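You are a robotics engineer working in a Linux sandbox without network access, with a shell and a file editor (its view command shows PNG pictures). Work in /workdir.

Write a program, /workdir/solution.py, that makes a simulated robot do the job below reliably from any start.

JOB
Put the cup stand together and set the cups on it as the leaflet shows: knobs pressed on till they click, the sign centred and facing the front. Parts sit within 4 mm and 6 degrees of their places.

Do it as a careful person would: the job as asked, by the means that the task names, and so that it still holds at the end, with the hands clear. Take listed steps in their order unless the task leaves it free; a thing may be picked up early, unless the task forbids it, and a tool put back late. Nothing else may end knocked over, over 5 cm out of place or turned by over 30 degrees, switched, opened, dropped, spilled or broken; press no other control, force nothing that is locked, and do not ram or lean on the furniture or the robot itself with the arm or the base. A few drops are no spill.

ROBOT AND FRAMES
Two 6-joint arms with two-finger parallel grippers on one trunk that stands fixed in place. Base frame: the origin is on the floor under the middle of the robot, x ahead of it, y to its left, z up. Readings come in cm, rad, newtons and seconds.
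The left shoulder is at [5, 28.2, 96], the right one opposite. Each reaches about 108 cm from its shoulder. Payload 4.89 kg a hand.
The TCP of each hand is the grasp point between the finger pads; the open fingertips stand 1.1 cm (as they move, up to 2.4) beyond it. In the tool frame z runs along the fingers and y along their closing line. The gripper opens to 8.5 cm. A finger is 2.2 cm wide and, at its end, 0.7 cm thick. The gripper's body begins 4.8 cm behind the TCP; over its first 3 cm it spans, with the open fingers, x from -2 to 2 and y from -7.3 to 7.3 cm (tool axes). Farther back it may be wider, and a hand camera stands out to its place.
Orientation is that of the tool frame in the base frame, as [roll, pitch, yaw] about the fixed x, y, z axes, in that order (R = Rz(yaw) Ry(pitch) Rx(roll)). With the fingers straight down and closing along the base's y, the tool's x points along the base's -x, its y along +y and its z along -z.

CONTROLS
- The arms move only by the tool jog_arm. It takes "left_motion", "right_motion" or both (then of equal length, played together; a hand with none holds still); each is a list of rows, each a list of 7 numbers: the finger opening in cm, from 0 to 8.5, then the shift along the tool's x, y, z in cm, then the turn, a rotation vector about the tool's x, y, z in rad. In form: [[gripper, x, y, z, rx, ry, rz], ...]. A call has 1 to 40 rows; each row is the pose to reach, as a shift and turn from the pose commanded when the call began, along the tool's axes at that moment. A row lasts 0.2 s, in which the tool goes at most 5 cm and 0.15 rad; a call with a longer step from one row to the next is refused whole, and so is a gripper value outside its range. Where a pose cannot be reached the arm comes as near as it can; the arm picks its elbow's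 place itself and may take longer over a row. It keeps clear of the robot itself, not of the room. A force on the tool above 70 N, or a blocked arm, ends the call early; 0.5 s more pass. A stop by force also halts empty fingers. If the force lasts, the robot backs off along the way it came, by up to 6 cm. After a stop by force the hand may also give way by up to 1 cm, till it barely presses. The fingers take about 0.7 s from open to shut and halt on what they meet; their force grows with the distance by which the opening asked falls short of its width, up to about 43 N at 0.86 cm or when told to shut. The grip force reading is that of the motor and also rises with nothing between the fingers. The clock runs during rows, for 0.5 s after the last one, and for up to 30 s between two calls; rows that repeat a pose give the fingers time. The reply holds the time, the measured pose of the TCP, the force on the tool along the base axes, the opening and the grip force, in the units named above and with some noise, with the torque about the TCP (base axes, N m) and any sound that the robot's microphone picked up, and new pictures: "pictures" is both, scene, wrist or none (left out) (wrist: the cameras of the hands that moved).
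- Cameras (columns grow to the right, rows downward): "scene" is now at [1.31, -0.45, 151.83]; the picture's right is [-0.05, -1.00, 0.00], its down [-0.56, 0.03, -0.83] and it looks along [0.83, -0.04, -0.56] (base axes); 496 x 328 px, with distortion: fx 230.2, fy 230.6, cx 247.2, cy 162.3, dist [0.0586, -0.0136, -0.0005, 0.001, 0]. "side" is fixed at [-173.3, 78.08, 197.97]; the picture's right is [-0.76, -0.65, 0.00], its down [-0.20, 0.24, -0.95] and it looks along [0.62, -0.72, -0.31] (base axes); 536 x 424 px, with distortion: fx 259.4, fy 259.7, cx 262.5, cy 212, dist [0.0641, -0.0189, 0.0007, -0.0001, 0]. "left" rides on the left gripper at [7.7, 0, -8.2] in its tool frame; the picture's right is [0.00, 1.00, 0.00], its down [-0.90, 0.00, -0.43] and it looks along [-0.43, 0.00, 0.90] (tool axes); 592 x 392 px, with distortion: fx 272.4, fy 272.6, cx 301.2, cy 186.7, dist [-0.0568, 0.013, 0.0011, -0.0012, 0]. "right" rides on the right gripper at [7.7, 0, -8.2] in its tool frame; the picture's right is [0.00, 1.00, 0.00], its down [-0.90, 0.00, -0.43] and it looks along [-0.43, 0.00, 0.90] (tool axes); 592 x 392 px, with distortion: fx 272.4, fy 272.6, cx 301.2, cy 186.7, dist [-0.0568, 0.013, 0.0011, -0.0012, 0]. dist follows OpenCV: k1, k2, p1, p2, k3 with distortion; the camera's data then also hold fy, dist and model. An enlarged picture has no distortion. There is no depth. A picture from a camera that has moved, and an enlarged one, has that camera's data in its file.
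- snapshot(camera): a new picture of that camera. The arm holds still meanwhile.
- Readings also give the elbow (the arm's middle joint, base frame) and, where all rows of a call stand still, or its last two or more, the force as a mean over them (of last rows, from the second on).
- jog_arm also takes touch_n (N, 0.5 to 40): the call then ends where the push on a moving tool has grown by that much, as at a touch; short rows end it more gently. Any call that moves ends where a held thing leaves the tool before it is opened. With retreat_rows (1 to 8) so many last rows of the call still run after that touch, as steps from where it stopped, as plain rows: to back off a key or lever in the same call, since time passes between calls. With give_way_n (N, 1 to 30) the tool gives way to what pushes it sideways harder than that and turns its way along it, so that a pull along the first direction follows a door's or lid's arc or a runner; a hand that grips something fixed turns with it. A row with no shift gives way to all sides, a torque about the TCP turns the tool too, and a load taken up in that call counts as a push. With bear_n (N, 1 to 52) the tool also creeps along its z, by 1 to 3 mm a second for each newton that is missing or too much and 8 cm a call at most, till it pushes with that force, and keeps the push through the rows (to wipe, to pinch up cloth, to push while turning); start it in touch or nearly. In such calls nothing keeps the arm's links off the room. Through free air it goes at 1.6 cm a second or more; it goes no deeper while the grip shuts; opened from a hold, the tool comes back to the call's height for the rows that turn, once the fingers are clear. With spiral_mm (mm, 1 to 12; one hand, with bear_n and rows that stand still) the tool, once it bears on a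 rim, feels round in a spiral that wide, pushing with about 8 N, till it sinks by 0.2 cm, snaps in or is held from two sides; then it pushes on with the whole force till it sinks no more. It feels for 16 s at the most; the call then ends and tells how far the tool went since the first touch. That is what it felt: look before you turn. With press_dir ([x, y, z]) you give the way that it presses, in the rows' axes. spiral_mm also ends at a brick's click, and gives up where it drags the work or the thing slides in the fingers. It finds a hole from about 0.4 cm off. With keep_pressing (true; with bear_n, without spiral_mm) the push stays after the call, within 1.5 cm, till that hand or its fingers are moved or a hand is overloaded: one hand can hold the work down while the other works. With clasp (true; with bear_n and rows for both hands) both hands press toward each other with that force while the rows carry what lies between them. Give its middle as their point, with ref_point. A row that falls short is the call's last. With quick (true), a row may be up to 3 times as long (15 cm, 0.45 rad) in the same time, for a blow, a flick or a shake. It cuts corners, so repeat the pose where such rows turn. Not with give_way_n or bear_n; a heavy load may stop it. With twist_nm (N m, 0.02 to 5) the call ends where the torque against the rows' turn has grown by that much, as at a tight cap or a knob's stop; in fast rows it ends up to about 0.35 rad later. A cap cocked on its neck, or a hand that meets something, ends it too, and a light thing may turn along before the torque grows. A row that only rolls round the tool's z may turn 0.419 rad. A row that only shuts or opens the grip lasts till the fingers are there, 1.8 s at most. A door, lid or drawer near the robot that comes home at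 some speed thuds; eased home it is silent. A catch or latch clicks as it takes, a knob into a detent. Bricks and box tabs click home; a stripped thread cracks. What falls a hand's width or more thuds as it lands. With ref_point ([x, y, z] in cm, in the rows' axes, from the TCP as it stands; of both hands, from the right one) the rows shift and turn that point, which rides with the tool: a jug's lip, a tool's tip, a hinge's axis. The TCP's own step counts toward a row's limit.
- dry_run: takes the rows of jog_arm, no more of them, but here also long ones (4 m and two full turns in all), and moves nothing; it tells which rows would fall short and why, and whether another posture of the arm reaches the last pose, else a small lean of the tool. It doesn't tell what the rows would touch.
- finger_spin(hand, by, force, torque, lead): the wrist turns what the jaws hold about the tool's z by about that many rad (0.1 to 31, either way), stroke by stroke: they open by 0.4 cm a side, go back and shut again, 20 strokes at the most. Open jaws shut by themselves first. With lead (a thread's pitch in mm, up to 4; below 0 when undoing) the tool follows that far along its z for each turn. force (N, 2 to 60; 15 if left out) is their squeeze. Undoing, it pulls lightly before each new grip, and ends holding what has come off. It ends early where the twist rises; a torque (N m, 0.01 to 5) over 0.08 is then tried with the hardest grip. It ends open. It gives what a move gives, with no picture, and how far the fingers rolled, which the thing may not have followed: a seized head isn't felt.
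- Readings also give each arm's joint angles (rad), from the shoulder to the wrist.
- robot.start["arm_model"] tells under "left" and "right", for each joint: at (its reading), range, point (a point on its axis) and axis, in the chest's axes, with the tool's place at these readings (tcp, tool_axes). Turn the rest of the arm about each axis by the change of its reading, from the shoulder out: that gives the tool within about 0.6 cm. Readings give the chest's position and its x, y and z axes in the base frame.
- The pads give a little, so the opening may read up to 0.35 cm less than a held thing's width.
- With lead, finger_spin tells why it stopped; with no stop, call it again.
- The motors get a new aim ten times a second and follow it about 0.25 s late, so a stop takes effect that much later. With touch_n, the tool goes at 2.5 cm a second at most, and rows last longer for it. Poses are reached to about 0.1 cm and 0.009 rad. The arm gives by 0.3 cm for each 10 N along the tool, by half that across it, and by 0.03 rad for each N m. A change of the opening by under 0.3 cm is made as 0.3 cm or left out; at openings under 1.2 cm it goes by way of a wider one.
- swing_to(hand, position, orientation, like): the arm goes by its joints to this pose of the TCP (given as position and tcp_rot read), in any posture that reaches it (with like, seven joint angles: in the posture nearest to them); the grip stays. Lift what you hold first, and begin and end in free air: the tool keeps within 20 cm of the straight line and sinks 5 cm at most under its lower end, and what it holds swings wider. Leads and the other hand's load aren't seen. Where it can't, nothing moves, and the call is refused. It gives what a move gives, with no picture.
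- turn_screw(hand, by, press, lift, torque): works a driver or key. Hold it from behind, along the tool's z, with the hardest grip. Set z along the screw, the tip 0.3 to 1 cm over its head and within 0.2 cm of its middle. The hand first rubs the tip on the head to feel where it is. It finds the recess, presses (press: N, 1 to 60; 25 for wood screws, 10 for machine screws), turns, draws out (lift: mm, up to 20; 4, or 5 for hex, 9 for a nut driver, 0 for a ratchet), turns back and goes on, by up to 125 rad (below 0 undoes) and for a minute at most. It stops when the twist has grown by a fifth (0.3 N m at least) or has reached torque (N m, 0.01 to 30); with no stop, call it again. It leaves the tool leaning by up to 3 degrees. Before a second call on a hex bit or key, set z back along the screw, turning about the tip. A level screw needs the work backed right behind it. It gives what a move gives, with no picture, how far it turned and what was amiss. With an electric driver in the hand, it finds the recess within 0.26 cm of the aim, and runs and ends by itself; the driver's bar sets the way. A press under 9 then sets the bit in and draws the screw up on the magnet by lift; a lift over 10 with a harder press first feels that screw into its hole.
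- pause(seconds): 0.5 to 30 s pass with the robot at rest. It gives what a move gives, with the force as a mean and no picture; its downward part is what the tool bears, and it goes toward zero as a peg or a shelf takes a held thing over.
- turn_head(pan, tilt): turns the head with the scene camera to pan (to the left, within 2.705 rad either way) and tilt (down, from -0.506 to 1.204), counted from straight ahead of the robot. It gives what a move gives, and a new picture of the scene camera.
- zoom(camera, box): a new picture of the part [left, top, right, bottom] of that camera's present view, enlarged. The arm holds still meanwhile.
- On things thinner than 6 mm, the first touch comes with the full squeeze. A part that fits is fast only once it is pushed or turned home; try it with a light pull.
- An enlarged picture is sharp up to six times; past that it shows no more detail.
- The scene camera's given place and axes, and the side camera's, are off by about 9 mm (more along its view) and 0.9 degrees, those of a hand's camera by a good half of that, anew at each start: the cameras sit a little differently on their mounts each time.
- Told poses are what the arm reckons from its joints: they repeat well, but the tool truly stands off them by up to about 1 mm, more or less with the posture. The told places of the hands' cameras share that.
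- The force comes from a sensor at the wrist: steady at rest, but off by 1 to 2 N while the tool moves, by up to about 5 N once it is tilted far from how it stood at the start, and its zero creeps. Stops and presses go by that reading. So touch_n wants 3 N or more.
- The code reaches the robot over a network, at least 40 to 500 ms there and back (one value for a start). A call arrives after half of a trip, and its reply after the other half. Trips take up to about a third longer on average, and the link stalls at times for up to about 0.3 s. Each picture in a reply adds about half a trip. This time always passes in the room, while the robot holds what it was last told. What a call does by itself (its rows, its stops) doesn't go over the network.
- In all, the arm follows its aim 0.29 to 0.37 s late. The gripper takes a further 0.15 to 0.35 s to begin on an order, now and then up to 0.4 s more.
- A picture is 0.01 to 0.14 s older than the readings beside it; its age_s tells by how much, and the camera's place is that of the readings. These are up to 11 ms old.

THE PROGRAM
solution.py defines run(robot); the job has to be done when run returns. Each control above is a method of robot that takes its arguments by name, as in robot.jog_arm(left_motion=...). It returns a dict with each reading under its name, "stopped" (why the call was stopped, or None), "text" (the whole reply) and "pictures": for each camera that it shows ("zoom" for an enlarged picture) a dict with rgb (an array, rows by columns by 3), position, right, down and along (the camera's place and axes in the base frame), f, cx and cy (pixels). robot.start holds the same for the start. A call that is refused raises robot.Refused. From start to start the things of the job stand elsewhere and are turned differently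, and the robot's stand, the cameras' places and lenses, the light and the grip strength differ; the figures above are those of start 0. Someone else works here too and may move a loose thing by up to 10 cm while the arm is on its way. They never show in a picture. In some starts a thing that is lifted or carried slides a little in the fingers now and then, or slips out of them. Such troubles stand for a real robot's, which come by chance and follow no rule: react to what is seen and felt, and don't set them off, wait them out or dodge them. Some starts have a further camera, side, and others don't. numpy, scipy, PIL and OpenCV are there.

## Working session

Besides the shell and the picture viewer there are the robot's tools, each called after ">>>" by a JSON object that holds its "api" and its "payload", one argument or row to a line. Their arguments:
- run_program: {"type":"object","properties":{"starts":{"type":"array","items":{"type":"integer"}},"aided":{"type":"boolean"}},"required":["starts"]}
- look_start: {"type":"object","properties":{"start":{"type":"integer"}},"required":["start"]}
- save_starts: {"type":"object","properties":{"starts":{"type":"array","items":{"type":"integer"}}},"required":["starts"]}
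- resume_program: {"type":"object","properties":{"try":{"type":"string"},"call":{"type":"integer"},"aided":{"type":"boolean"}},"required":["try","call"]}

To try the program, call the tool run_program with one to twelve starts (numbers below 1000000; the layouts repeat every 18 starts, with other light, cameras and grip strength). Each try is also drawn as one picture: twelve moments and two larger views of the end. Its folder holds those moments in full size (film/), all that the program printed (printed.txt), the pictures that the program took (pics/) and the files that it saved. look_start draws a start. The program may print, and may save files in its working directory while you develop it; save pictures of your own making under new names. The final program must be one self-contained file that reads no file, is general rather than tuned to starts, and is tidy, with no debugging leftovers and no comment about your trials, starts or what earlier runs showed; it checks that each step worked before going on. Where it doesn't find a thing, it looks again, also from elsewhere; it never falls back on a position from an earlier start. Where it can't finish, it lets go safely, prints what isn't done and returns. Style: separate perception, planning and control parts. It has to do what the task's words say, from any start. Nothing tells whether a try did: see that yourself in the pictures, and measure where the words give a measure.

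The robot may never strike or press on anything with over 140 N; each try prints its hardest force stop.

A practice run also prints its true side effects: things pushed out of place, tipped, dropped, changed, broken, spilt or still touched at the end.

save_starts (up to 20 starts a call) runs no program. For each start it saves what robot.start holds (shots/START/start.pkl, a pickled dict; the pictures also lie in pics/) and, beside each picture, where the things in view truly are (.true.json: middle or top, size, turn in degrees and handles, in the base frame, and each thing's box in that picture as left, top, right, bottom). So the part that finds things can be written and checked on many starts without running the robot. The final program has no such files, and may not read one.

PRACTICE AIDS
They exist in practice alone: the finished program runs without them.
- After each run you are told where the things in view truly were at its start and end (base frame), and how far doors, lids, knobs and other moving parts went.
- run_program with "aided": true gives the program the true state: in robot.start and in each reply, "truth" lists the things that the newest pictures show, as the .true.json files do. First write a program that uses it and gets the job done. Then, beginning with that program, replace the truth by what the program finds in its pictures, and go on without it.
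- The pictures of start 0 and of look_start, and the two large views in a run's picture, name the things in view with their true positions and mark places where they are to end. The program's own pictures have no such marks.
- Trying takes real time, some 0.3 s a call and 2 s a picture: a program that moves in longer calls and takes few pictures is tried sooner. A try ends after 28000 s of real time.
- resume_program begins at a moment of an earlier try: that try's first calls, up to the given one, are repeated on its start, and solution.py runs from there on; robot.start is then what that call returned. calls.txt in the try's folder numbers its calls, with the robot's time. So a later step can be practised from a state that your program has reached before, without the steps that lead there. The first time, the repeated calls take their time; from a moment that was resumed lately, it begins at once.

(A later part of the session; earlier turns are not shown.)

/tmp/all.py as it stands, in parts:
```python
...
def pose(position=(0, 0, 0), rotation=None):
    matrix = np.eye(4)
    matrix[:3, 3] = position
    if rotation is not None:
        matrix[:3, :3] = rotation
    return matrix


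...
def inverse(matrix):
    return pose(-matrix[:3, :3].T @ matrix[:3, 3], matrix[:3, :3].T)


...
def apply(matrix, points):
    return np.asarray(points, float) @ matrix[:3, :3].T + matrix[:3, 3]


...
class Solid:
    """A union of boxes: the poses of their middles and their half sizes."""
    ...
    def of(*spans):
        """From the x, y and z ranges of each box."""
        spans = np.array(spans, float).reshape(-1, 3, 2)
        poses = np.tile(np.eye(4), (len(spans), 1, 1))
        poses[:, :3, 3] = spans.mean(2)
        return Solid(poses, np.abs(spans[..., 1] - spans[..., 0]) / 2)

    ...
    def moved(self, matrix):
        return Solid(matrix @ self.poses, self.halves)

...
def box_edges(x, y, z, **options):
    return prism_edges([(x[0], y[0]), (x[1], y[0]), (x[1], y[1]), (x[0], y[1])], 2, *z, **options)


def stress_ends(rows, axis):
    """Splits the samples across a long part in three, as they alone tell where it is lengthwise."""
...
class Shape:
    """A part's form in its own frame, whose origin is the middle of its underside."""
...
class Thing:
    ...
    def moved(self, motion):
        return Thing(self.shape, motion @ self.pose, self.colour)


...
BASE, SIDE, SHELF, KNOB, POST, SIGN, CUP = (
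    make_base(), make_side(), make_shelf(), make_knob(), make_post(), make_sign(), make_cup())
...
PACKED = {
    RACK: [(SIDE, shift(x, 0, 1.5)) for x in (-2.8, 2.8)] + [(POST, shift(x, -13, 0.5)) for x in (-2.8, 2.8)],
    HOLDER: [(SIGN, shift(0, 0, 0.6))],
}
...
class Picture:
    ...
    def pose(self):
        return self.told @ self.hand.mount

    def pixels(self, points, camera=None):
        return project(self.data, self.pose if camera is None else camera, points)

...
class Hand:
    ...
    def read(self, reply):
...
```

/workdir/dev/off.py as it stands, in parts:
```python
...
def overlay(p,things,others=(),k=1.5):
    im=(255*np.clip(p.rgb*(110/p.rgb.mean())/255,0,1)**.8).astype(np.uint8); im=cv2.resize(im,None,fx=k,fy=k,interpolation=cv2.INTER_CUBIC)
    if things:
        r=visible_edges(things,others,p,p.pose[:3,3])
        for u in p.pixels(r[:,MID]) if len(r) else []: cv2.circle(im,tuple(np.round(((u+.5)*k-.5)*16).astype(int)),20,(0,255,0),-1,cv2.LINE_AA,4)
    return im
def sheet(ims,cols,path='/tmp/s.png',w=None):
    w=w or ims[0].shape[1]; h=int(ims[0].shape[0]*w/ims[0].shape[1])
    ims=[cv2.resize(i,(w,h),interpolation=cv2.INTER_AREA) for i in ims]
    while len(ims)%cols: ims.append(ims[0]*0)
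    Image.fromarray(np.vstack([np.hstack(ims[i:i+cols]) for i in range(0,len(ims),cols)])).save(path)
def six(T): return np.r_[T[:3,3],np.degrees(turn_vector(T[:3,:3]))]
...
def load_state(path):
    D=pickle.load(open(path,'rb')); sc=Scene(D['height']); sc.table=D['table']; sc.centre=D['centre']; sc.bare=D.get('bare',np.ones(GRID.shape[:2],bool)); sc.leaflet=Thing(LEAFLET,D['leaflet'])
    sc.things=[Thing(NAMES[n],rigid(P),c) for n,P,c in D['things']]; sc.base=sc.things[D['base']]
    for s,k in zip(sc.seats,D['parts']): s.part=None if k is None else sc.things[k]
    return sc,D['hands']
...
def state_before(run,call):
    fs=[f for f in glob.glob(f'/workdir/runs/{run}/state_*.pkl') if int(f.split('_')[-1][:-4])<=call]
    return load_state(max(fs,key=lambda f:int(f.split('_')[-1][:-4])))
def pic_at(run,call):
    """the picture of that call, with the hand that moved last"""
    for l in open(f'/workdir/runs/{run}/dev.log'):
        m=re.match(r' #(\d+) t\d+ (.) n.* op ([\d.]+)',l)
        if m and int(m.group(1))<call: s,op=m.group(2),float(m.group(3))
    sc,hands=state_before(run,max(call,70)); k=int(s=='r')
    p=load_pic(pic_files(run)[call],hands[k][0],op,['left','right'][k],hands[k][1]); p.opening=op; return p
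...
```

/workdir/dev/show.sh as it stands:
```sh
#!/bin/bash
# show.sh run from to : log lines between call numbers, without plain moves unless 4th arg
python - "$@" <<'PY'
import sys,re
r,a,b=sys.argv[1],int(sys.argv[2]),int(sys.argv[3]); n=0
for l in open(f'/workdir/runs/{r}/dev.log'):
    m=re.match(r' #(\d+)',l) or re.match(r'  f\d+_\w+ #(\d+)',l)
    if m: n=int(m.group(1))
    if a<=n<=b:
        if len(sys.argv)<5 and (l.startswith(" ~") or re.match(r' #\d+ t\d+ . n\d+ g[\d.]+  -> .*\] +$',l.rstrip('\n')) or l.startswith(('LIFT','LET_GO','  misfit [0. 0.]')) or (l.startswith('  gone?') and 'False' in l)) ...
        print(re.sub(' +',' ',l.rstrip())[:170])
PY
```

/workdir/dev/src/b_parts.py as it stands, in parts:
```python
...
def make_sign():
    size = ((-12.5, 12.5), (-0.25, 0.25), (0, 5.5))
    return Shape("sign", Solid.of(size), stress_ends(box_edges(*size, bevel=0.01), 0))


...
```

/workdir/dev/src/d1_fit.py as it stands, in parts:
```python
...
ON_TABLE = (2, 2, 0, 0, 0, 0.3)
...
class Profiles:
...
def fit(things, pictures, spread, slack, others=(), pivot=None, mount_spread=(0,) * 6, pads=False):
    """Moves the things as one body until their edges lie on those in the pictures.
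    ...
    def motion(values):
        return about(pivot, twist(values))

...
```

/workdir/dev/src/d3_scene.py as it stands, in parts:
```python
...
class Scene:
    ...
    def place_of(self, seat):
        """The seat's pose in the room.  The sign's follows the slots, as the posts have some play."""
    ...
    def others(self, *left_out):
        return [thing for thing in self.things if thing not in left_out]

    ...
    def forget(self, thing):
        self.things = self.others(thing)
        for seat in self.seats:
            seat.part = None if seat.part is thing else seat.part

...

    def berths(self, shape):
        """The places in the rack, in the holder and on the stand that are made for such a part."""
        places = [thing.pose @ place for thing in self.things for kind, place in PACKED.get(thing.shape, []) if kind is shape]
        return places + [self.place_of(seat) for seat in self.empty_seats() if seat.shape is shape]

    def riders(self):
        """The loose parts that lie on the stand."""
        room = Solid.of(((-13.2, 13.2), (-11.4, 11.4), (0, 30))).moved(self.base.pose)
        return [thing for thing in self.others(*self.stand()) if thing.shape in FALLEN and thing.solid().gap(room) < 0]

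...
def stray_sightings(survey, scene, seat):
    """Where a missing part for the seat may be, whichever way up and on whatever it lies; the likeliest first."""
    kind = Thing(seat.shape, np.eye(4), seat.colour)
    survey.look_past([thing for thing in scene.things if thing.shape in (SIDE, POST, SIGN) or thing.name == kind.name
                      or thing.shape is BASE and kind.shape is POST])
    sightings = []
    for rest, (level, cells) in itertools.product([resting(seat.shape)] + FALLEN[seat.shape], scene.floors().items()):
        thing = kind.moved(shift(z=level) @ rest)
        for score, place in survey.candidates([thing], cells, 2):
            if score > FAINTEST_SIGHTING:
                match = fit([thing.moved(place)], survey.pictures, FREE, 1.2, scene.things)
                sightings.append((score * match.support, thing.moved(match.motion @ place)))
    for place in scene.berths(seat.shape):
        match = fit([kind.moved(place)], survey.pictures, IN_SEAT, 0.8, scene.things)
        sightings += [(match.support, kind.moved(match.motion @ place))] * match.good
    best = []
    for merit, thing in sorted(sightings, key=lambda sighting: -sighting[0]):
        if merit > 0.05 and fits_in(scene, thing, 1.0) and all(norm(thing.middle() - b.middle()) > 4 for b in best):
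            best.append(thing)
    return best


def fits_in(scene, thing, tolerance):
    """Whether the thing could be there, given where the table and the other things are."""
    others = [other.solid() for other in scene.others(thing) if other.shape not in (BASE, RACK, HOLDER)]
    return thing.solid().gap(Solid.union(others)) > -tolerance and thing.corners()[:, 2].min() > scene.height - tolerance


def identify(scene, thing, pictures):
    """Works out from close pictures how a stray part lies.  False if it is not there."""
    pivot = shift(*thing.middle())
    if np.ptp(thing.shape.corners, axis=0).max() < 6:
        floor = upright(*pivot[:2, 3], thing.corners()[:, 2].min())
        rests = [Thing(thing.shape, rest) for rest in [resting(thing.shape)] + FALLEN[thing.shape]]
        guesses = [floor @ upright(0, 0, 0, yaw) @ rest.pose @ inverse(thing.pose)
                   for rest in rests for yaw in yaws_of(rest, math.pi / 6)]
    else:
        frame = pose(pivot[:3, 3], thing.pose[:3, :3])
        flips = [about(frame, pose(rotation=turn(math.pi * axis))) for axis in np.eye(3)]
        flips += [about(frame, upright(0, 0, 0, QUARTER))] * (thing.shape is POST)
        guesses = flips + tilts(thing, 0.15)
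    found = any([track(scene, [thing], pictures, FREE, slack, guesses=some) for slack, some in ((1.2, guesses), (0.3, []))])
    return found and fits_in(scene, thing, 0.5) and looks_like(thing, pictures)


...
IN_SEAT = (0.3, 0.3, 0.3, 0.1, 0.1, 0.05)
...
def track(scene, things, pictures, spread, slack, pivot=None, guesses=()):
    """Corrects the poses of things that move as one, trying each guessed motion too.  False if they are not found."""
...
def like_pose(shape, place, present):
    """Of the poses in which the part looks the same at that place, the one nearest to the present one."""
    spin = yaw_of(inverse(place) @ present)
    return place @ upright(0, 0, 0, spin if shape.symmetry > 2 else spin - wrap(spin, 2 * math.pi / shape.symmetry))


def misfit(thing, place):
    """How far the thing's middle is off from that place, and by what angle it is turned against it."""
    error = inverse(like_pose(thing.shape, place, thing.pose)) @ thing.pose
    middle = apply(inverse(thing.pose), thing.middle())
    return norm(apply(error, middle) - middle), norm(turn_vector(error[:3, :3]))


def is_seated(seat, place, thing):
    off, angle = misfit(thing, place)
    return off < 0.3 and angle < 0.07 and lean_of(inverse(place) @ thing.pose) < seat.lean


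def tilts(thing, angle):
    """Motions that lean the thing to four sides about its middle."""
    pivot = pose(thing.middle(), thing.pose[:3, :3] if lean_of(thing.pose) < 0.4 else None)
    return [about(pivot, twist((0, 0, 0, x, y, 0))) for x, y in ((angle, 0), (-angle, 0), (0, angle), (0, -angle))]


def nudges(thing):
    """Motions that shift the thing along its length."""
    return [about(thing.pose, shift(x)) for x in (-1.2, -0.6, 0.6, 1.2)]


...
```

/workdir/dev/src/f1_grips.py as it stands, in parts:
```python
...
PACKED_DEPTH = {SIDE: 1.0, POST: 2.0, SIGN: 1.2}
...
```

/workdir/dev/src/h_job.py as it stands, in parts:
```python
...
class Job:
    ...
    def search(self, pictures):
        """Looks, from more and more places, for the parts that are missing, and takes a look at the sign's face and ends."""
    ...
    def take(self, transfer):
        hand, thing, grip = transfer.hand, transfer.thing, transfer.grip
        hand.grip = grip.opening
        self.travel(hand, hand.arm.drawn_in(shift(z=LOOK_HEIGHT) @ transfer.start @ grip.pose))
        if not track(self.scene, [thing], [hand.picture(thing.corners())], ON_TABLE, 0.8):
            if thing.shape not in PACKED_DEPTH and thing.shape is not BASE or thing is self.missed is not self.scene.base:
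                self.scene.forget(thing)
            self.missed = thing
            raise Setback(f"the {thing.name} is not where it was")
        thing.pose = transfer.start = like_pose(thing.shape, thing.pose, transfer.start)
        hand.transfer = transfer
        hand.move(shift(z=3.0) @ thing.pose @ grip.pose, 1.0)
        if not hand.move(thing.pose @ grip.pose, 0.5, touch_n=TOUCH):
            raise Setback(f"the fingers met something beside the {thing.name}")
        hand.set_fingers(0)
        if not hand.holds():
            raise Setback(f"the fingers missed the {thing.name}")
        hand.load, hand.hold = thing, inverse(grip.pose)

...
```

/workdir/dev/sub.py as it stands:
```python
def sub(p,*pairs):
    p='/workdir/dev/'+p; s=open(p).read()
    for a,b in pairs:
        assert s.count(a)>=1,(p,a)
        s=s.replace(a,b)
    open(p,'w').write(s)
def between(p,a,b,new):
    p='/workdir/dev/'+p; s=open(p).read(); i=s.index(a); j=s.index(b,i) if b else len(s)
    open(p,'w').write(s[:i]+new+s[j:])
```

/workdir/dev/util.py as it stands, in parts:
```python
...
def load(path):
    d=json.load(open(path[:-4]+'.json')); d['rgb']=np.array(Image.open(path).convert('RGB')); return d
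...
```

```bash
cd /workdir/dev && cat > /tmp/e5.py <<'E'
exec(open('/workdir/dev/sub.py').read())
between('src/d3_scene.py','    def berths(','    def riders','''    def berths(self, part):
        """The free places in the rack, in the holder and on the stand that are made for such a part."""
        places = [thing.pose @ place for thing in self.things for shape, place in PACKED.get(thing.shape, [])
                  if shape is part.shape] + [self.place_of(seat) for seat in self.seats if seat.shape is part.shape]
        twins = [thing for thing in self.others(part) if thing.shape is part.shape]
        return [place for place in places if all(misfit(twin, place)[0] > 1.5 for twin in twins)]

''')
sub('src/d3_scene.py',
('scene.berths(seat.shape)','scene.berths(kind)'),
('''        self.things = self.others(thing)
''','''        self.things = [self.base] + self.others(self.base, thing)
'''),
('''and the other things are."""
''','''and the other things are."""
    if any(misfit(thing, place)[0] < 1.5 for place in scene.berths(thing)):
        return True
'''),
('''        guesses = flips + tilts(thing, 0.15)
''','''        guesses = (nudges(thing) if thing.shape is SIGN else flips) + tilts(thing, 0.15)
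'''))
sub('src/h_job.py',
('if thing.shape not in PACKED_DEPTH and thing.shape is not BASE or thing is self.missed is not self.scene.base:','if thing.shape not in PACKED_DEPTH or thing is self.missed:'),
('''        identify(scene, thing, pictures)
        return False
''','''        if not identify(scene, thing, pictures):
            scene.forget(thing)
        return False
'''))
E
python /tmp/e5.py; cat > /tmp/s4.py <<'E'
exec(open('/workdir/dev/off.py').read())
# sign lengthwise: face view at the survey, and the seated check
for r in sorted(glob.glob('/workdir/runs/020*')+glob.glob('/workdir/runs/018*')):
    run=r.split('/')[-1]; L=open(r+'/dev.log').read()
    if not glob.glob(r+'/state*'): continue
    first=min(int(f.split('_')[-1][:-4]) for f in glob.glob(r+'/state*')); sc,_=load_state(f'{r}/state_{first}.pkl')
    sign=[t for t in sc.things if t.shape is SIGN]
    out=run
    if sign:
        s=sign[0]; b=s.pose.copy(); p=pic_at(run,first); ok=track(sc,[s],[p],ON_TABLE,.5,guesses=nudges(s)); m=fit([s],[p],(.01,)*3+(.001,)*3,.1,sc.others(s))
        out+=f' face {ok} {m.support:.2f}/{m.weakest:.2f} {six(inverse(b)@s.pose)[[0,1,5]]}'
    m=re.search(r'SITS_WELL sign.*?_base #(\d+).*?d (\[.*?\]).*?_sign #(\d+) (sup \S+).*?d (\[.*?\])',L,re.S)
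    if m:
        c=int(m.group(3)); pics=[pic_at(run,c-2),pic_at(run,c)]; sc,_=state_before(run,c+1); seat=[s for s in sc.seats if s.shape is SIGN][0]; t=seat.part
        if t:
            place=t.pose=like_pose(SIGN,sc.place_of(seat),t.pose); seat.part=None
            ok=track(sc,[t],pics,IN_SEAT,.5,guesses=nudges(t)); f=fit([t],pics,(.01,)*3+(.001,)*3,.1,sc.others(t))
            out+=f' | seat {ok} {f.support:.2f}/{f.weakest:.2f} {six(inverse(place)@t.pose)} {is_seated(seat,place,t)}'
    print(out,flush=True)
E
python /tmp/s4.py
```

```text
018_start113 face True 0.78/0.17 [-0.12  0.09 -0.07] | seat True 0.91/0.87 [-0.14  0.05 -0.02  0.24 -0.53 -0.4 ] True
018_start115 face True 1.00/1.00 [-0.09  0.17 -0.09] | seat True 0.97/0.90 [ 0.22  0.09  0.02  0.24 -0.21 -0.36] True
018_start116 face True 0.85/0.52 [ 0.36 -0.01 -0.09] | seat True 0.87/0.78 [0.03 0.06 0.08 0.51 1.04 0.68] True
018_start117 face True 0.78/0.25 [ 0.46 -0.05 -0.04]
018_start119 face True 0.92/0.76 [-0.    0.09  0.07] | seat True 0.96/0.89 [-0.06  0.06 -0.06  0.02 -0.48 -0.43] True
018_start120 face True 0.76/0.09 [-0.1   0.03 -0.05]
018_start123 face True 0.82/0.42 [-0.54  0.01 -0.03] | seat True 0.96/0.96 [-0.1   0.09  0.02  0.43 -0.18 -0.08] True
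018_start125 face True 0.88/0.55 [-0.13  0.03  0.01] | seat True 0.99/0.94 [ 0.21  0.07 -0.13  0.26 -0.14 -0.34] True
018_start126 face True 0.82/0.31 [0.07 0.17 1.6 ] | seat True 0.91/0.82 [0.07 0.02 0.06 0.33 0.8  0.59] True
018_start127 face True 0.93/0.73 [ 0.03  0.09 -1.21] | seat True 1.00/1.00 [ 0.    0.07 -0.09  0.56 -0.34 -0.01] True
018_start128 face True 0.81/0.27 [-0.04  0.07 -0.21] | seat True 0.99/0.99 [-0.02  0.06 -0.06  0.19 -0.07  0.11] True
020_start115 face True 0.82/0.31 [-0.09  0.13 -0.19]
020_start117 face True 0.78/0.19 [-0.13 -0.05 -0.03] | seat True 0.94/0.86 [ 0.08  0.01  0.01  0.43  0.06 -0.17] True
020_start119 face True 0.92/0.84 [-0.06  0.04  0.09] | seat True 0.95/0.80 [-0.08  0.06 -0.08  0.2  -0.66 -0.32] True
020_start125 face True 0.89/0.59 [-0.14  0.03 -0.09] | seat True 1.00/0.95 [ 0.11  0.03 -0.1   0.23 -0.01 -0.02] True
020_start129 face True 0.78/0.17 [0.04 0.02 0.08]
020_start130 face True 0.77/0.15 [-0.05  0.02 -0.02]
020_start131 face True 0.82/0.34 [-0.11  0.01 -0.11] | seat True 0.96/0.81 [-0.25  0.04 -0.1   0.5  -0.41 -0.37] True
020_start132 face True 0.78/0.34 [-0.53  0.03  0.02] | seat True 0.98/0.91 [-0.04  0.05 -0.08  0.31 -0.32 -0.31] True
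020_start133 face True 0.80/0.26 [-0.15  0.11 -0.15] | seat True 0.97/0.93 [-0.03  0.02 -0.05  0.04 -0.28 -0.03] True
020_start134 face True 0.79/0.29 [-0.42 -0.05  0.16] | seat True 0.97/0.87 [-0.88  0.09 -0.05  0.16 -0.69 -0.33] False
020_start135 face True 0.86/0.56 [ 0.44  0.02 -0.01] | seat True 0.98/0.97 [ 0.07  0.   -0.04  0.27 -0.04 -0.13] True
020_start136 face True 0.88/0.56 [-0.14  0.02  0.03] | seat True 1.00/0.98 [-0.19  0.07 -0.08  0.52  0.08  0.04] True
```

```bash
cd /workdir/dev && cat > /tmp/s5.py <<'E'
exec(open('/workdir/dev/off.py').read())
ims=[]
for run in ['020_start117','020_start130','020_start132','020_start134']:
    r='/workdir/runs/'+run
    first=min(int(f.split('_')[-1][:-4]) for f in glob.glob(r+'/state*')); sc,_=load_state(f'{r}/state_{first}.pkl')
    s=[t for t in sc.things if t.shape is SIGN][0]; p=pic_at(run,first); ims.append(overlay(p,[s],sc.others(s),1.6))
sheet(ims,2)
E
python /tmp/s5.py
```

```text
(no output)
```

View /tmp/s.png

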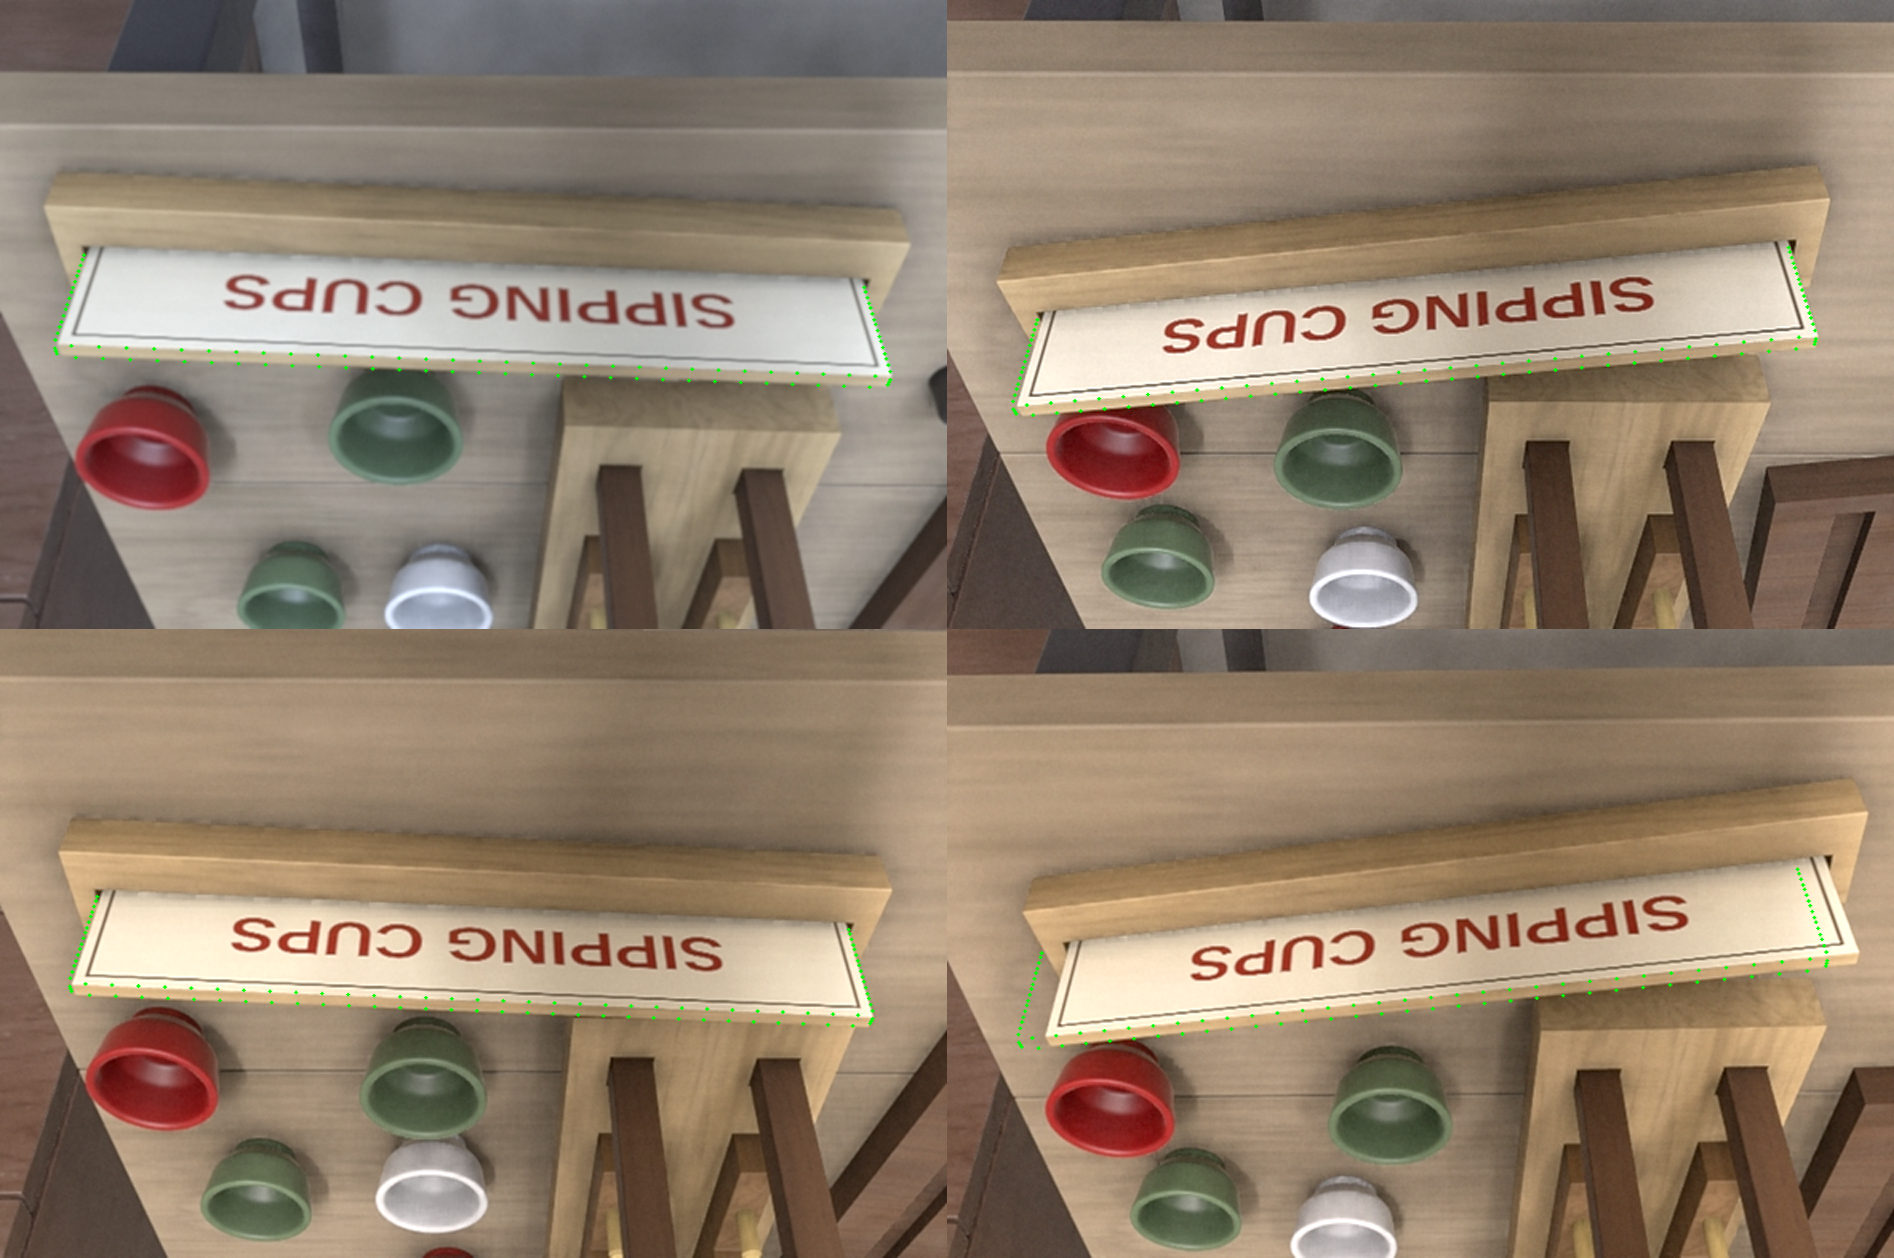

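```bash
cd /workdir/dev && python - <<'E'
import json,glob
f=glob.glob('/workdir/shots/3/pics/*scene.true.json')[0]
d=json.load(open(f)); d=d if isinstance(d,list) else d.get('things',d)
print([t for t in d if 'sign' in t['name']][:2])
E
cat > /tmp/s6.py <<'E'
exec(open('/workdir/dev/off.py').read())
cases=[]
for r in sorted(glob.glob('/workdir/runs/020*')+glob.glob('/workdir/runs/018*')):
    run=r.split('/')[-1]
    if not glob.glob(r+'/state*'): continue
    first=min(int(f.split('_')[-1][:-4]) for f in glob.glob(r+'/state*')); sc,_=load_state(f'{r}/state_{first}.pkl')
    cases.append((run,sc,[t for t in sc.things if t.shape is SIGN][0],pic_at(run,first)))
for half in (12.5,12.45,12.4,12.35,12.3):
    size=((-half,half),(-.25,.25),(0,5.5)); SIGN.edges=stress_ends(box_edges(*size,bevel=.01),0); W=[];X=[]
    for run,sc,s,p in cases:
        b=s.pose.copy(); track(sc,[s],[p],ON_TABLE,.5,guesses=nudges(s)); m=fit([s],[p],(.01,)*3+(.001,)*3,.1,sc.others(s)); W.append(m.weakest); X.append(six(inverse(b)@s.pose)[0]); s.pose=b
    print(half,f'{np.mean(W):.2f} {np.min(W):.2f}',np.array(X))
E
python /tmp/s6.py
```

```text
[{'name': 'sign post', 'centre': [73.2, -16.3, 83.0], 'size': [1.6, 1.6, 19.0], 'yaw': -93.0, 'tilt': 0, 'foot_top_z': [73.5, 92.5], 'box': [275, 142, 282, 175]}, {'name': 'sign post', 'centre': [72.9, -21.9, 83.0], 'size': [1.6, 1.6, 19.0], 'yaw': -93.0, 'tilt': 0, 'foot_top_z': [73.5, 92.5], 'box': [288, 142, 298, 175]}]
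12.5 0.42 0.09 [-0.12 -0.09  0.36  0.46 -0.   -0.1  -0.54 -0.13  0.07  0.03 -0.04 -0.09 -0.13 -0.06 -0.14  0.04 -0.05 -0.11 -0.53 -0.15 -0.42  0.44 -0.14]
12.45 0.98 0.84 [-0.08 -0.07 -0.14 -0.05 -0.01 -0.06 -0.06 -0.06  0.02 -0.04 -0.01 -0.07 -0.06 -0.05 -0.06  0.01 -0.1  -0.04 -0.04 -0.07 -0.91 -0.06 -0.07]
12.4 0.87 0.29 [-0.23 -0.05 -0.16 -0.04  0.02 -0.04 -0.04 -0.06 -0.01 -0.05  0.01 -0.05 -0.06  0.34 -0.06 -0.01 -0.13 -0.02 -0.02 -0.06 -0.93 -0.06 -0.09]
12.35 0.42 0.13 [-0.21  0.08  0.07  0.05 -0.18  0.04  0.29  0.3  -0.09  0.3   0.1   0.09  0.15  0.08  0.31 -0.1  -0.2   0.35  0.11  0.03 -1.01  0.03 -0.  ]
12.3 0.84 0.46 [-0.13 -0.22  0.02  0.1  -0.16  0.09  0.1   0.09 -0.13 -0.19 -0.16 -0.22  0.08  0.1   0.09 -0.14  0.05  0.1   0.11  0.09 -0.75  0.09  0.08]
```

```bash
cd /workdir/dev && python - <<'E'
exec(open('/workdir/dev/sub.py').read())
between('src/b_parts.py','def make_sign','def make_cup','''def make_sign():
    section = ((-0.25, 0.25), (0, 5.5))
    return Shape("sign", Solid.of(((-12.5, 12.5), *section)), stress_ends(box_edges((-12.44, 12.44), *section, bevel=0.01), 0))


''')
E
python /tmp/s4.py | cut -d'|' -f2 | cut -c1-90; ./show.sh 020_start131 150 214 | cut -c1-150 | tail -24;  ./show.sh 020_start119 96 107 all | cut -c1-150; ./show.sh 020_start117 250 256 all| cut -c1-170
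```

```text
 seat True 0.99/0.99 [-0.1   0.01  0.08  0.37 -0.14 -0.16] True
 seat True 0.95/0.83 [ 0.07  0.16 -0.11  0.1  -0.24 -0.41] True
 seat True 0.98/0.93 [-0.07  0.04  0.11  0.63 -0.07 -0.04] True
018_start117 face True 1.00/1.00 [-0.05 -0.05 -0.04]
 seat True 0.96/0.96 [ 0.01  0.01  0.06  0.13  0.22 -0.05] True
018_start120 face True 1.00/1.00 [-0.06  0.02 -0.03]
 seat True 0.99/0.96 [-0.1   0.03  0.12  0.58 -0.31 -0.14] True
 seat True 0.98/0.79 [ 0.13  0.13 -0.25  0.16  0.33 -0.07] False
 seat True 0.94/0.93 [ 0.03 -0.02  0.12  0.39  0.51  0.36] True
 seat True 1.00/1.00 [0.03 0.03 0.02 0.67 0.03 0.19] True
 seat True 0.99/0.98 [0.01 0.01 0.06 0.35 0.31 0.33] True
020_start115 face True 1.00/1.00 [-0.06  0.11 -0.18]
 seat True 0.99/0.99 [ 0.03 -0.01  0.04  0.4  -0.12 -0.23] True
 seat True 0.95/0.78 [-0.04  0.02  0.02  0.29 -0.24 -0.09] True
 seat True 1.00/1.00 [ 0.12 -0.02  0.02  0.37  0.16  0.1 ] True
020_start129 face True 1.00/1.00 [0.   0.01 0.07]
020_start130 face True 1.00/1.00 [-0.11  0.02 -0.03]
 seat True 0.98/0.84 [-0.21 -0.    0.    0.63 -0.1  -0.17] True
 seat True 0.97/0.90 [-0.01  0.01  0.03  0.43  0.14 -0.05] True
 seat True 0.97/0.77 [-0.08  0.09 -0.19 -0.04  0.78  0.52] True
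 seat True 0.91/0.67 [-0.79  0.14 -0.17  0.04 -1.22 -0.62] False
 seat True 0.98/0.94 [ 0.04 -0.03  0.02  0.26 -0.16 -0.2 ] True
 seat True 0.97/0.83 [-0.39  0.14 -0.22  0.3  -0.41 -0.32] False
 #153 t464 r n2 g0.0 {'touch_n': 12.5} -> [80.6 -2.61 85.56] op 1.6 F [0.3, 0.9, -0.9] T [-0.14, 0.04, -0.02]
LINE_UP side [-10. -1.5 1.2]
 f022_heldside #154 sup 0.80/0.52 n 73 d [ 0.01 -0.04 0.06 0.06 -0.11 -0.12] OK
 f023_base #154 sup 0.94/0.88 n 78 d [-0.04 -0.09 0. 0. 0. 0.11] OK
INSERT side [-10. -1.5 1.2]
 peck #159-167 at [-0. -0.03 2.16] h 0.47 end [-0.03 0.02 0.49] F [4.1 0. 3.1] Ty 0.21
 peck #171-179 at [-0.04 -0.18 1.39] h 0.39 end [ 0.01 -0.28 0.43] F [2.2 1.1 2.3] Ty 0.38
 peck #183-192 at [-0.05 0.11 1.44] h 0.30 end [-0. 0.09 0.3 ] F [ 2.2 1.3 -0.7] Ty -0.09 T
 peck #196-205 at [0.12 0.01 1.38] h 0.13 end [ 0.08 -0.05 0.17] F [0.6 0.5 0.3] Ty -0.02 T
 SEATED side right True 48 [0.09 0.04 0.13] toolx [-0. -0.96 -0.29]
SITS_WELL side [-10. -1.5 1.2]
 f024_base #209 sup 0.98/0.97 n 106 d [-0.01 0.08 0. 0. 0. 0.02] OK
 f025_side #209 sup 0.97/0.92 n 146 d [ 0.06 -0.21 0.21 -1.52 -0.03 -0.04] OK
 f026_base #211 sup 0.99/0.98 n 155 d [ 0.01 0.01 0. 0. 0. -0.02] OK
 f027_side #211 sup 0.90/0.81 n 273 d [ 0.02 -0.35 0.33 -2.3 0.24 0.12] OK
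 f028_base #213 sup 1.00/0.99 n 314 d [-0.02 -0. 0. 0. 0. -0.07] OK
 f029_side #213 sup 0.89/0.82 n 401 d [ 0.05 -0.37 0.31 -2.41 0.16 0.15] OK
SETBACK the side is not seen to sit well
LAY_DOWN
LAY_DOWN
LOOK_AGAIN
 #96 t245 l n6 g3.5 -> [77.96 33.19 80.13] op 3.57 F [0.4, 0.7, 0.4] T [-0.12, 0.05, -0.03]
 f012_knob #97 sup 1.00/1.00 n 24 d [-0.03 0.02 0. 0. 0. 2.99] OK
SET_ASIDE knob left cost 0.2 grip [0. 0. 2.64] tilt 0.00
TAKE knob left cost 0.2 grip [0. 0. 2.64] tilt 0.00
 #98 t250 l n16 g3.5 -> [66.56 4.5 80.36] op 3.57 F [0.2, 1.0, 0.6] T [-0.13, 0.04, 0.0]
 f013_knob #99 sup 0.99/0.99 n 24 d [-0.06 0.06 0. 0. 0. 0.43] OK
 #100 t251 l n3 g3.5 -> [66.55 4.41 78.7 ] op 3.57 F [0.6, 0.6, 1.1] T [-0.08, 0.08, 0.01]
 #101 t254 l n7 g3.5 {'touch_n': 5.0} -> [66.68 4.46 75.7 ] op 3.57 F [0.3, 0.7, 0.7] T [-0.09, 0.06, 0.02]
 #102 t255 l n1 g0.0 -> [66.68 4.46 75.69] op 1.76 F [0.6, 0.9, 0.8] T [-0.12, 0.11, 0.01]
LIFT
 #103 t257 l n7 g0.0 -> [66.65 4.47 78.64] op 1.76 F [0.3, 0.7, 0.0] T [-0.09, 0.05, -0.01]
PUT_DOWN [69.6 38. 73.05]
 #104 t262 l n20 g0.0 -> [69.6 37.94 81.75] op 1.76 F [0.4, 0.7, 0.2] T [-0.11, 0.06, 0.01]
 #105 t265 l n3 g0.0 {'touch_n': 12.5} -> [69.71 38.01 77.67] op 1.76 F [0.4, 0.7, 1.7] T [-0.11, 0.1, 0.01] stopped in row 3 (left hand): TOUCH
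SETBACK stopped in row 3 (left hand): the force on the tool changed by as much as was asked; the commanded pose now lies on the row's line, as far alo
 #106 t266 l n1 g0.0 -> [69.71 38.01 77.67] op 1.76 F [0.5, 0.8, 0.6] T [-0.11, 0.08, 0.0]
 #107 t267 l n4 g0.0 -> [69.67 38.01 80.65] op 1.76 F [0.1, 0.5, 0.4] T [-0.07, 0.03, -0.02]
PUT_DOWN [66.61 4.45 73.05]
 #250 t553 l n10 g7.3 {'touch_n': 12.5} -> [84.38 17.81 79.89] op 7.36 F [-0.4, -0.7, -0.3] T [0.11, -0.04, 0.03]
 f033_shelf #251 sup 1.00/1.00 n 102 d [-0.07 -0.02 0. 0. 0. 0.03] OK
 #252 t555 l n3 g7.3 -> [84.37 17.83 78.41] op 7.36 F [-0.2, -0.5, -0.6] T [0.08, -0.01, 0.03]
 #253 t557 l n7 g7.3 {'touch_n': 5.0} -> [84.29 17.83 75.4 ] op 7.36 F [-0.2, -0.2, -0.2] T [0.06, 0.0, 0.03]
 #254 t559 l n1 g0.0 -> [84.29 17.82 75.41] op 5.6 F [-0.3, -0.4, -0.1] T [0.09, 0.03, 0.02]
LIFT
 #255 t561 l n7 g0.0 -> [84.35 17.8 78.42] op 4.4 F [-0.2, -0.2, -0.7] T [0.04, -0.01, -0.01] stopped in row 7 (left hand): the held thing left the tool
SETBACK the shelf did not come up
 #256 t562 l n1 g0.0 -> [84.35 17.8 78.42] op 0.0 F [-0.1, -0.7, -0.7] T [0.12, -0.01, -0.01]
```

```bash
cd /workdir/dev && cat > /tmp/s7.py <<'E'
exec(open('/workdir/dev/off.py').read())
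ims=[]
for run in ['020_start136','018_start125','020_start133']:
    L=open(f'/workdir/runs/{run}/dev.log').read()
    m=re.search(r'SITS_WELL sign.*?_base #(\d+).*?d (\[.*?\]).*?_sign #(\d+) (sup \S+).*?d (\[.*?\])',L,re.S)
    c=int(m.group(3)); pics=[pic_at(run,c-2),pic_at(run,c)]; sc,_=state_before(run,c+1); seat=[s for s in sc.seats if s.shape is SIGN][0]; t=seat.part
    place=t.pose=like_pose(SIGN,sc.place_of(seat),t.pose); seat.part=None
    for g in [np.eye(4)]+nudges(t):
        f=fit([t.moved(g)],pics,IN_SEAT,.5,sc.others(t)); print(run,f'{f.support:.2f}/{f.weakest:.2f}',six(inverse(place)@f.motion@g@place))
    ims+=[overlay(p,[t],sc.others(t),1.6) for p in pics]
sheet(ims[:4],2)
E
python /tmp/s7.py
```

```text
020_start136 0.94/0.76 [-0.1   0.14 -0.2   0.34 -0.45 -0.33]
020_start136 0.71/0.30 [-1.19  0.05 -0.04  0.64  0.11  0.07]
020_start136 0.97/0.83 [-0.39  0.14 -0.22  0.3  -0.41 -0.32]
020_start136 0.83/0.37 [ 0.27  0.04 -0.01  0.69  0.45  0.27]
020_start136 0.79/0.32 [ 1.13  0.05 -0.03  0.63 -0.01  0.01]
018_start125 0.98/0.79 [ 0.13  0.13 -0.25  0.16  0.33 -0.07]
018_start125 0.66/0.19 [-1.16  0.03  0.    0.55 -1.64 -1.01]
018_start125 0.85/0.26 [-0.23  0.05 -0.06  0.46 -0.67 -0.57]
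018_start125 0.95/0.76 [ 0.42  0.13 -0.27  0.15  0.41 -0.01]
018_start125 0.75/0.22 [ 0.79 -0.06  0.17  0.7   0.95  0.26]
020_start133 0.93/0.72 [-0.08  0.09 -0.19 -0.04  0.78  0.52]
020_start133 0.64/0.14 [-1.06  0.05 -0.11  0.03 -1.   -0.4 ]
020_start133 0.87/0.67 [-0.26  0.08 -0.21 -0.22 -1.37 -0.63]
020_start133 0.85/0.32 [ 0.44  0.01 -0.02  0.14  0.39  0.33]
020_start133 0.62/0.08 [ 0.98  0.01 -0.02  0.11  0.39  0.31]
```

View /tmp/s.png

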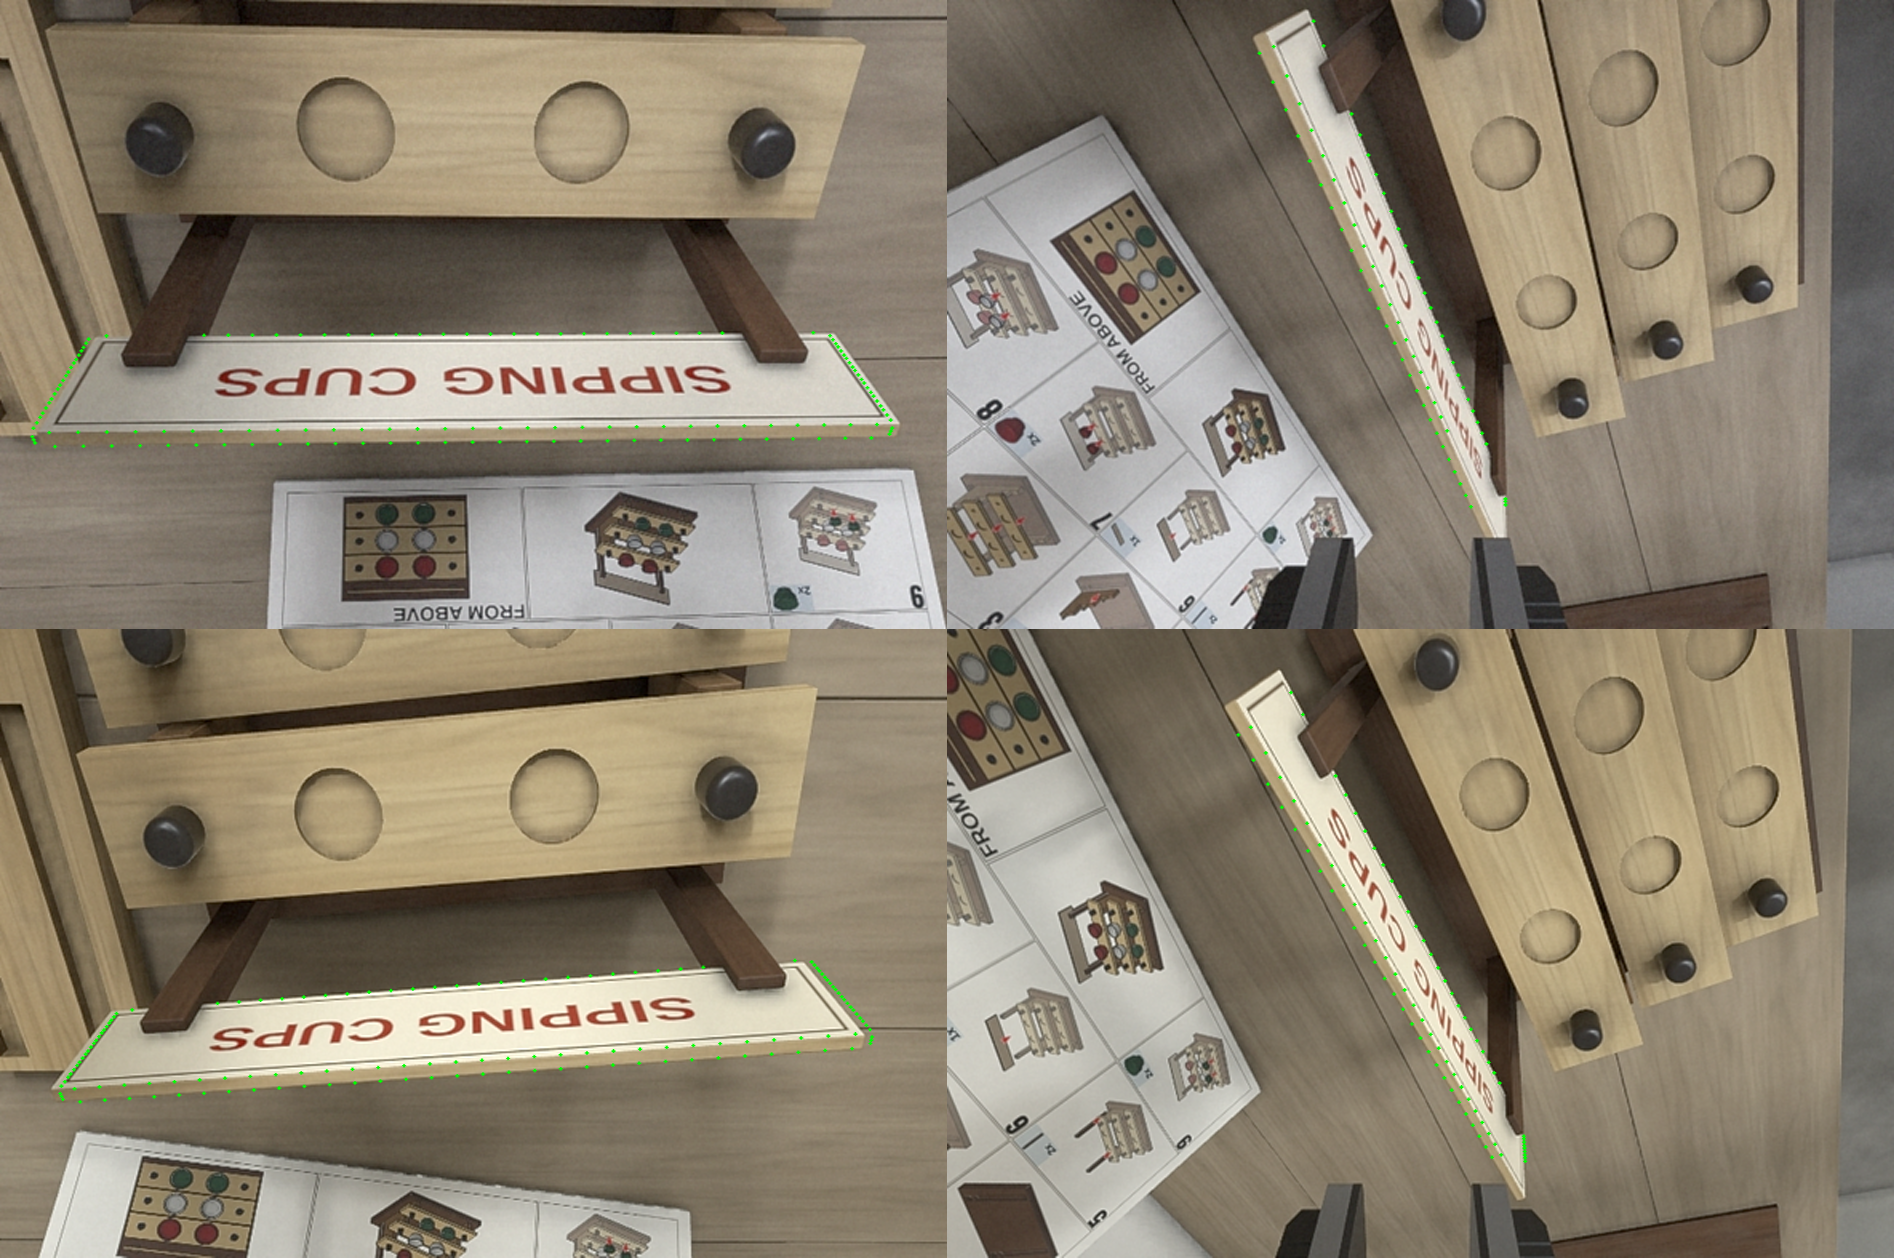

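```bash
cd /workdir/dev && cat > /tmp/s8.py <<'E'
exec(open('/workdir/dev/off.py').read())
for run in ['020_start117','020_start130','020_start132','020_start135']:
    r='/workdir/runs/'+run
    first=min(int(f.split('_')[-1][:-4]) for f in glob.glob(r+'/state*')); sc,_=load_state(f'{r}/state_{first}.pkl')
    s=[t for t in sc.things if t.shape is SIGN][0]; p=pic_at(run,first); track(sc,[s],[p],ON_TABLE,.5,guesses=nudges(s))
    def prof(pts):
        u=p.pixels(apply(s.pose,pts.reshape(-1,3))).astype(np.float32).reshape(*pts.shape[:2],2)
        return cv2.remap(p.rgb.mean(2),u,None,cv2.INTER_CUBIC).mean(0)
    xs=np.arange(11.6,12.8,.02); out=[]
    for sg in(-1,1):
        v=prof(np.array([[(sg*x,-.25,z) for x in xs] for z in np.arange(2,4.5,.1)])); k=v[:35].argmin(); e=np.diff(v)[k+6:].argmin()+k+6
        out+=[xs[k],xs[e]+.01]
    zs=np.arange(4.4,5.5,.02); v=prof(np.array([[(x,-.25,z) for z in zs] for x in np.arange(-10,10,.2)])); print(run,np.array(out),zs[v[:45].argmin()])
E
python /tmp/s8.py
```

```text
020_start117 [12.04 12.41 12.06 12.41] 5.079999999999986
020_start130 [12.06 12.43 12.06 12.43] 5.099999999999985
020_start132 [12.06 12.43 12.06 12.43] 5.099999999999985
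020_start135 [12.06 12.43 12.06 12.43] 5.099999999999985
```

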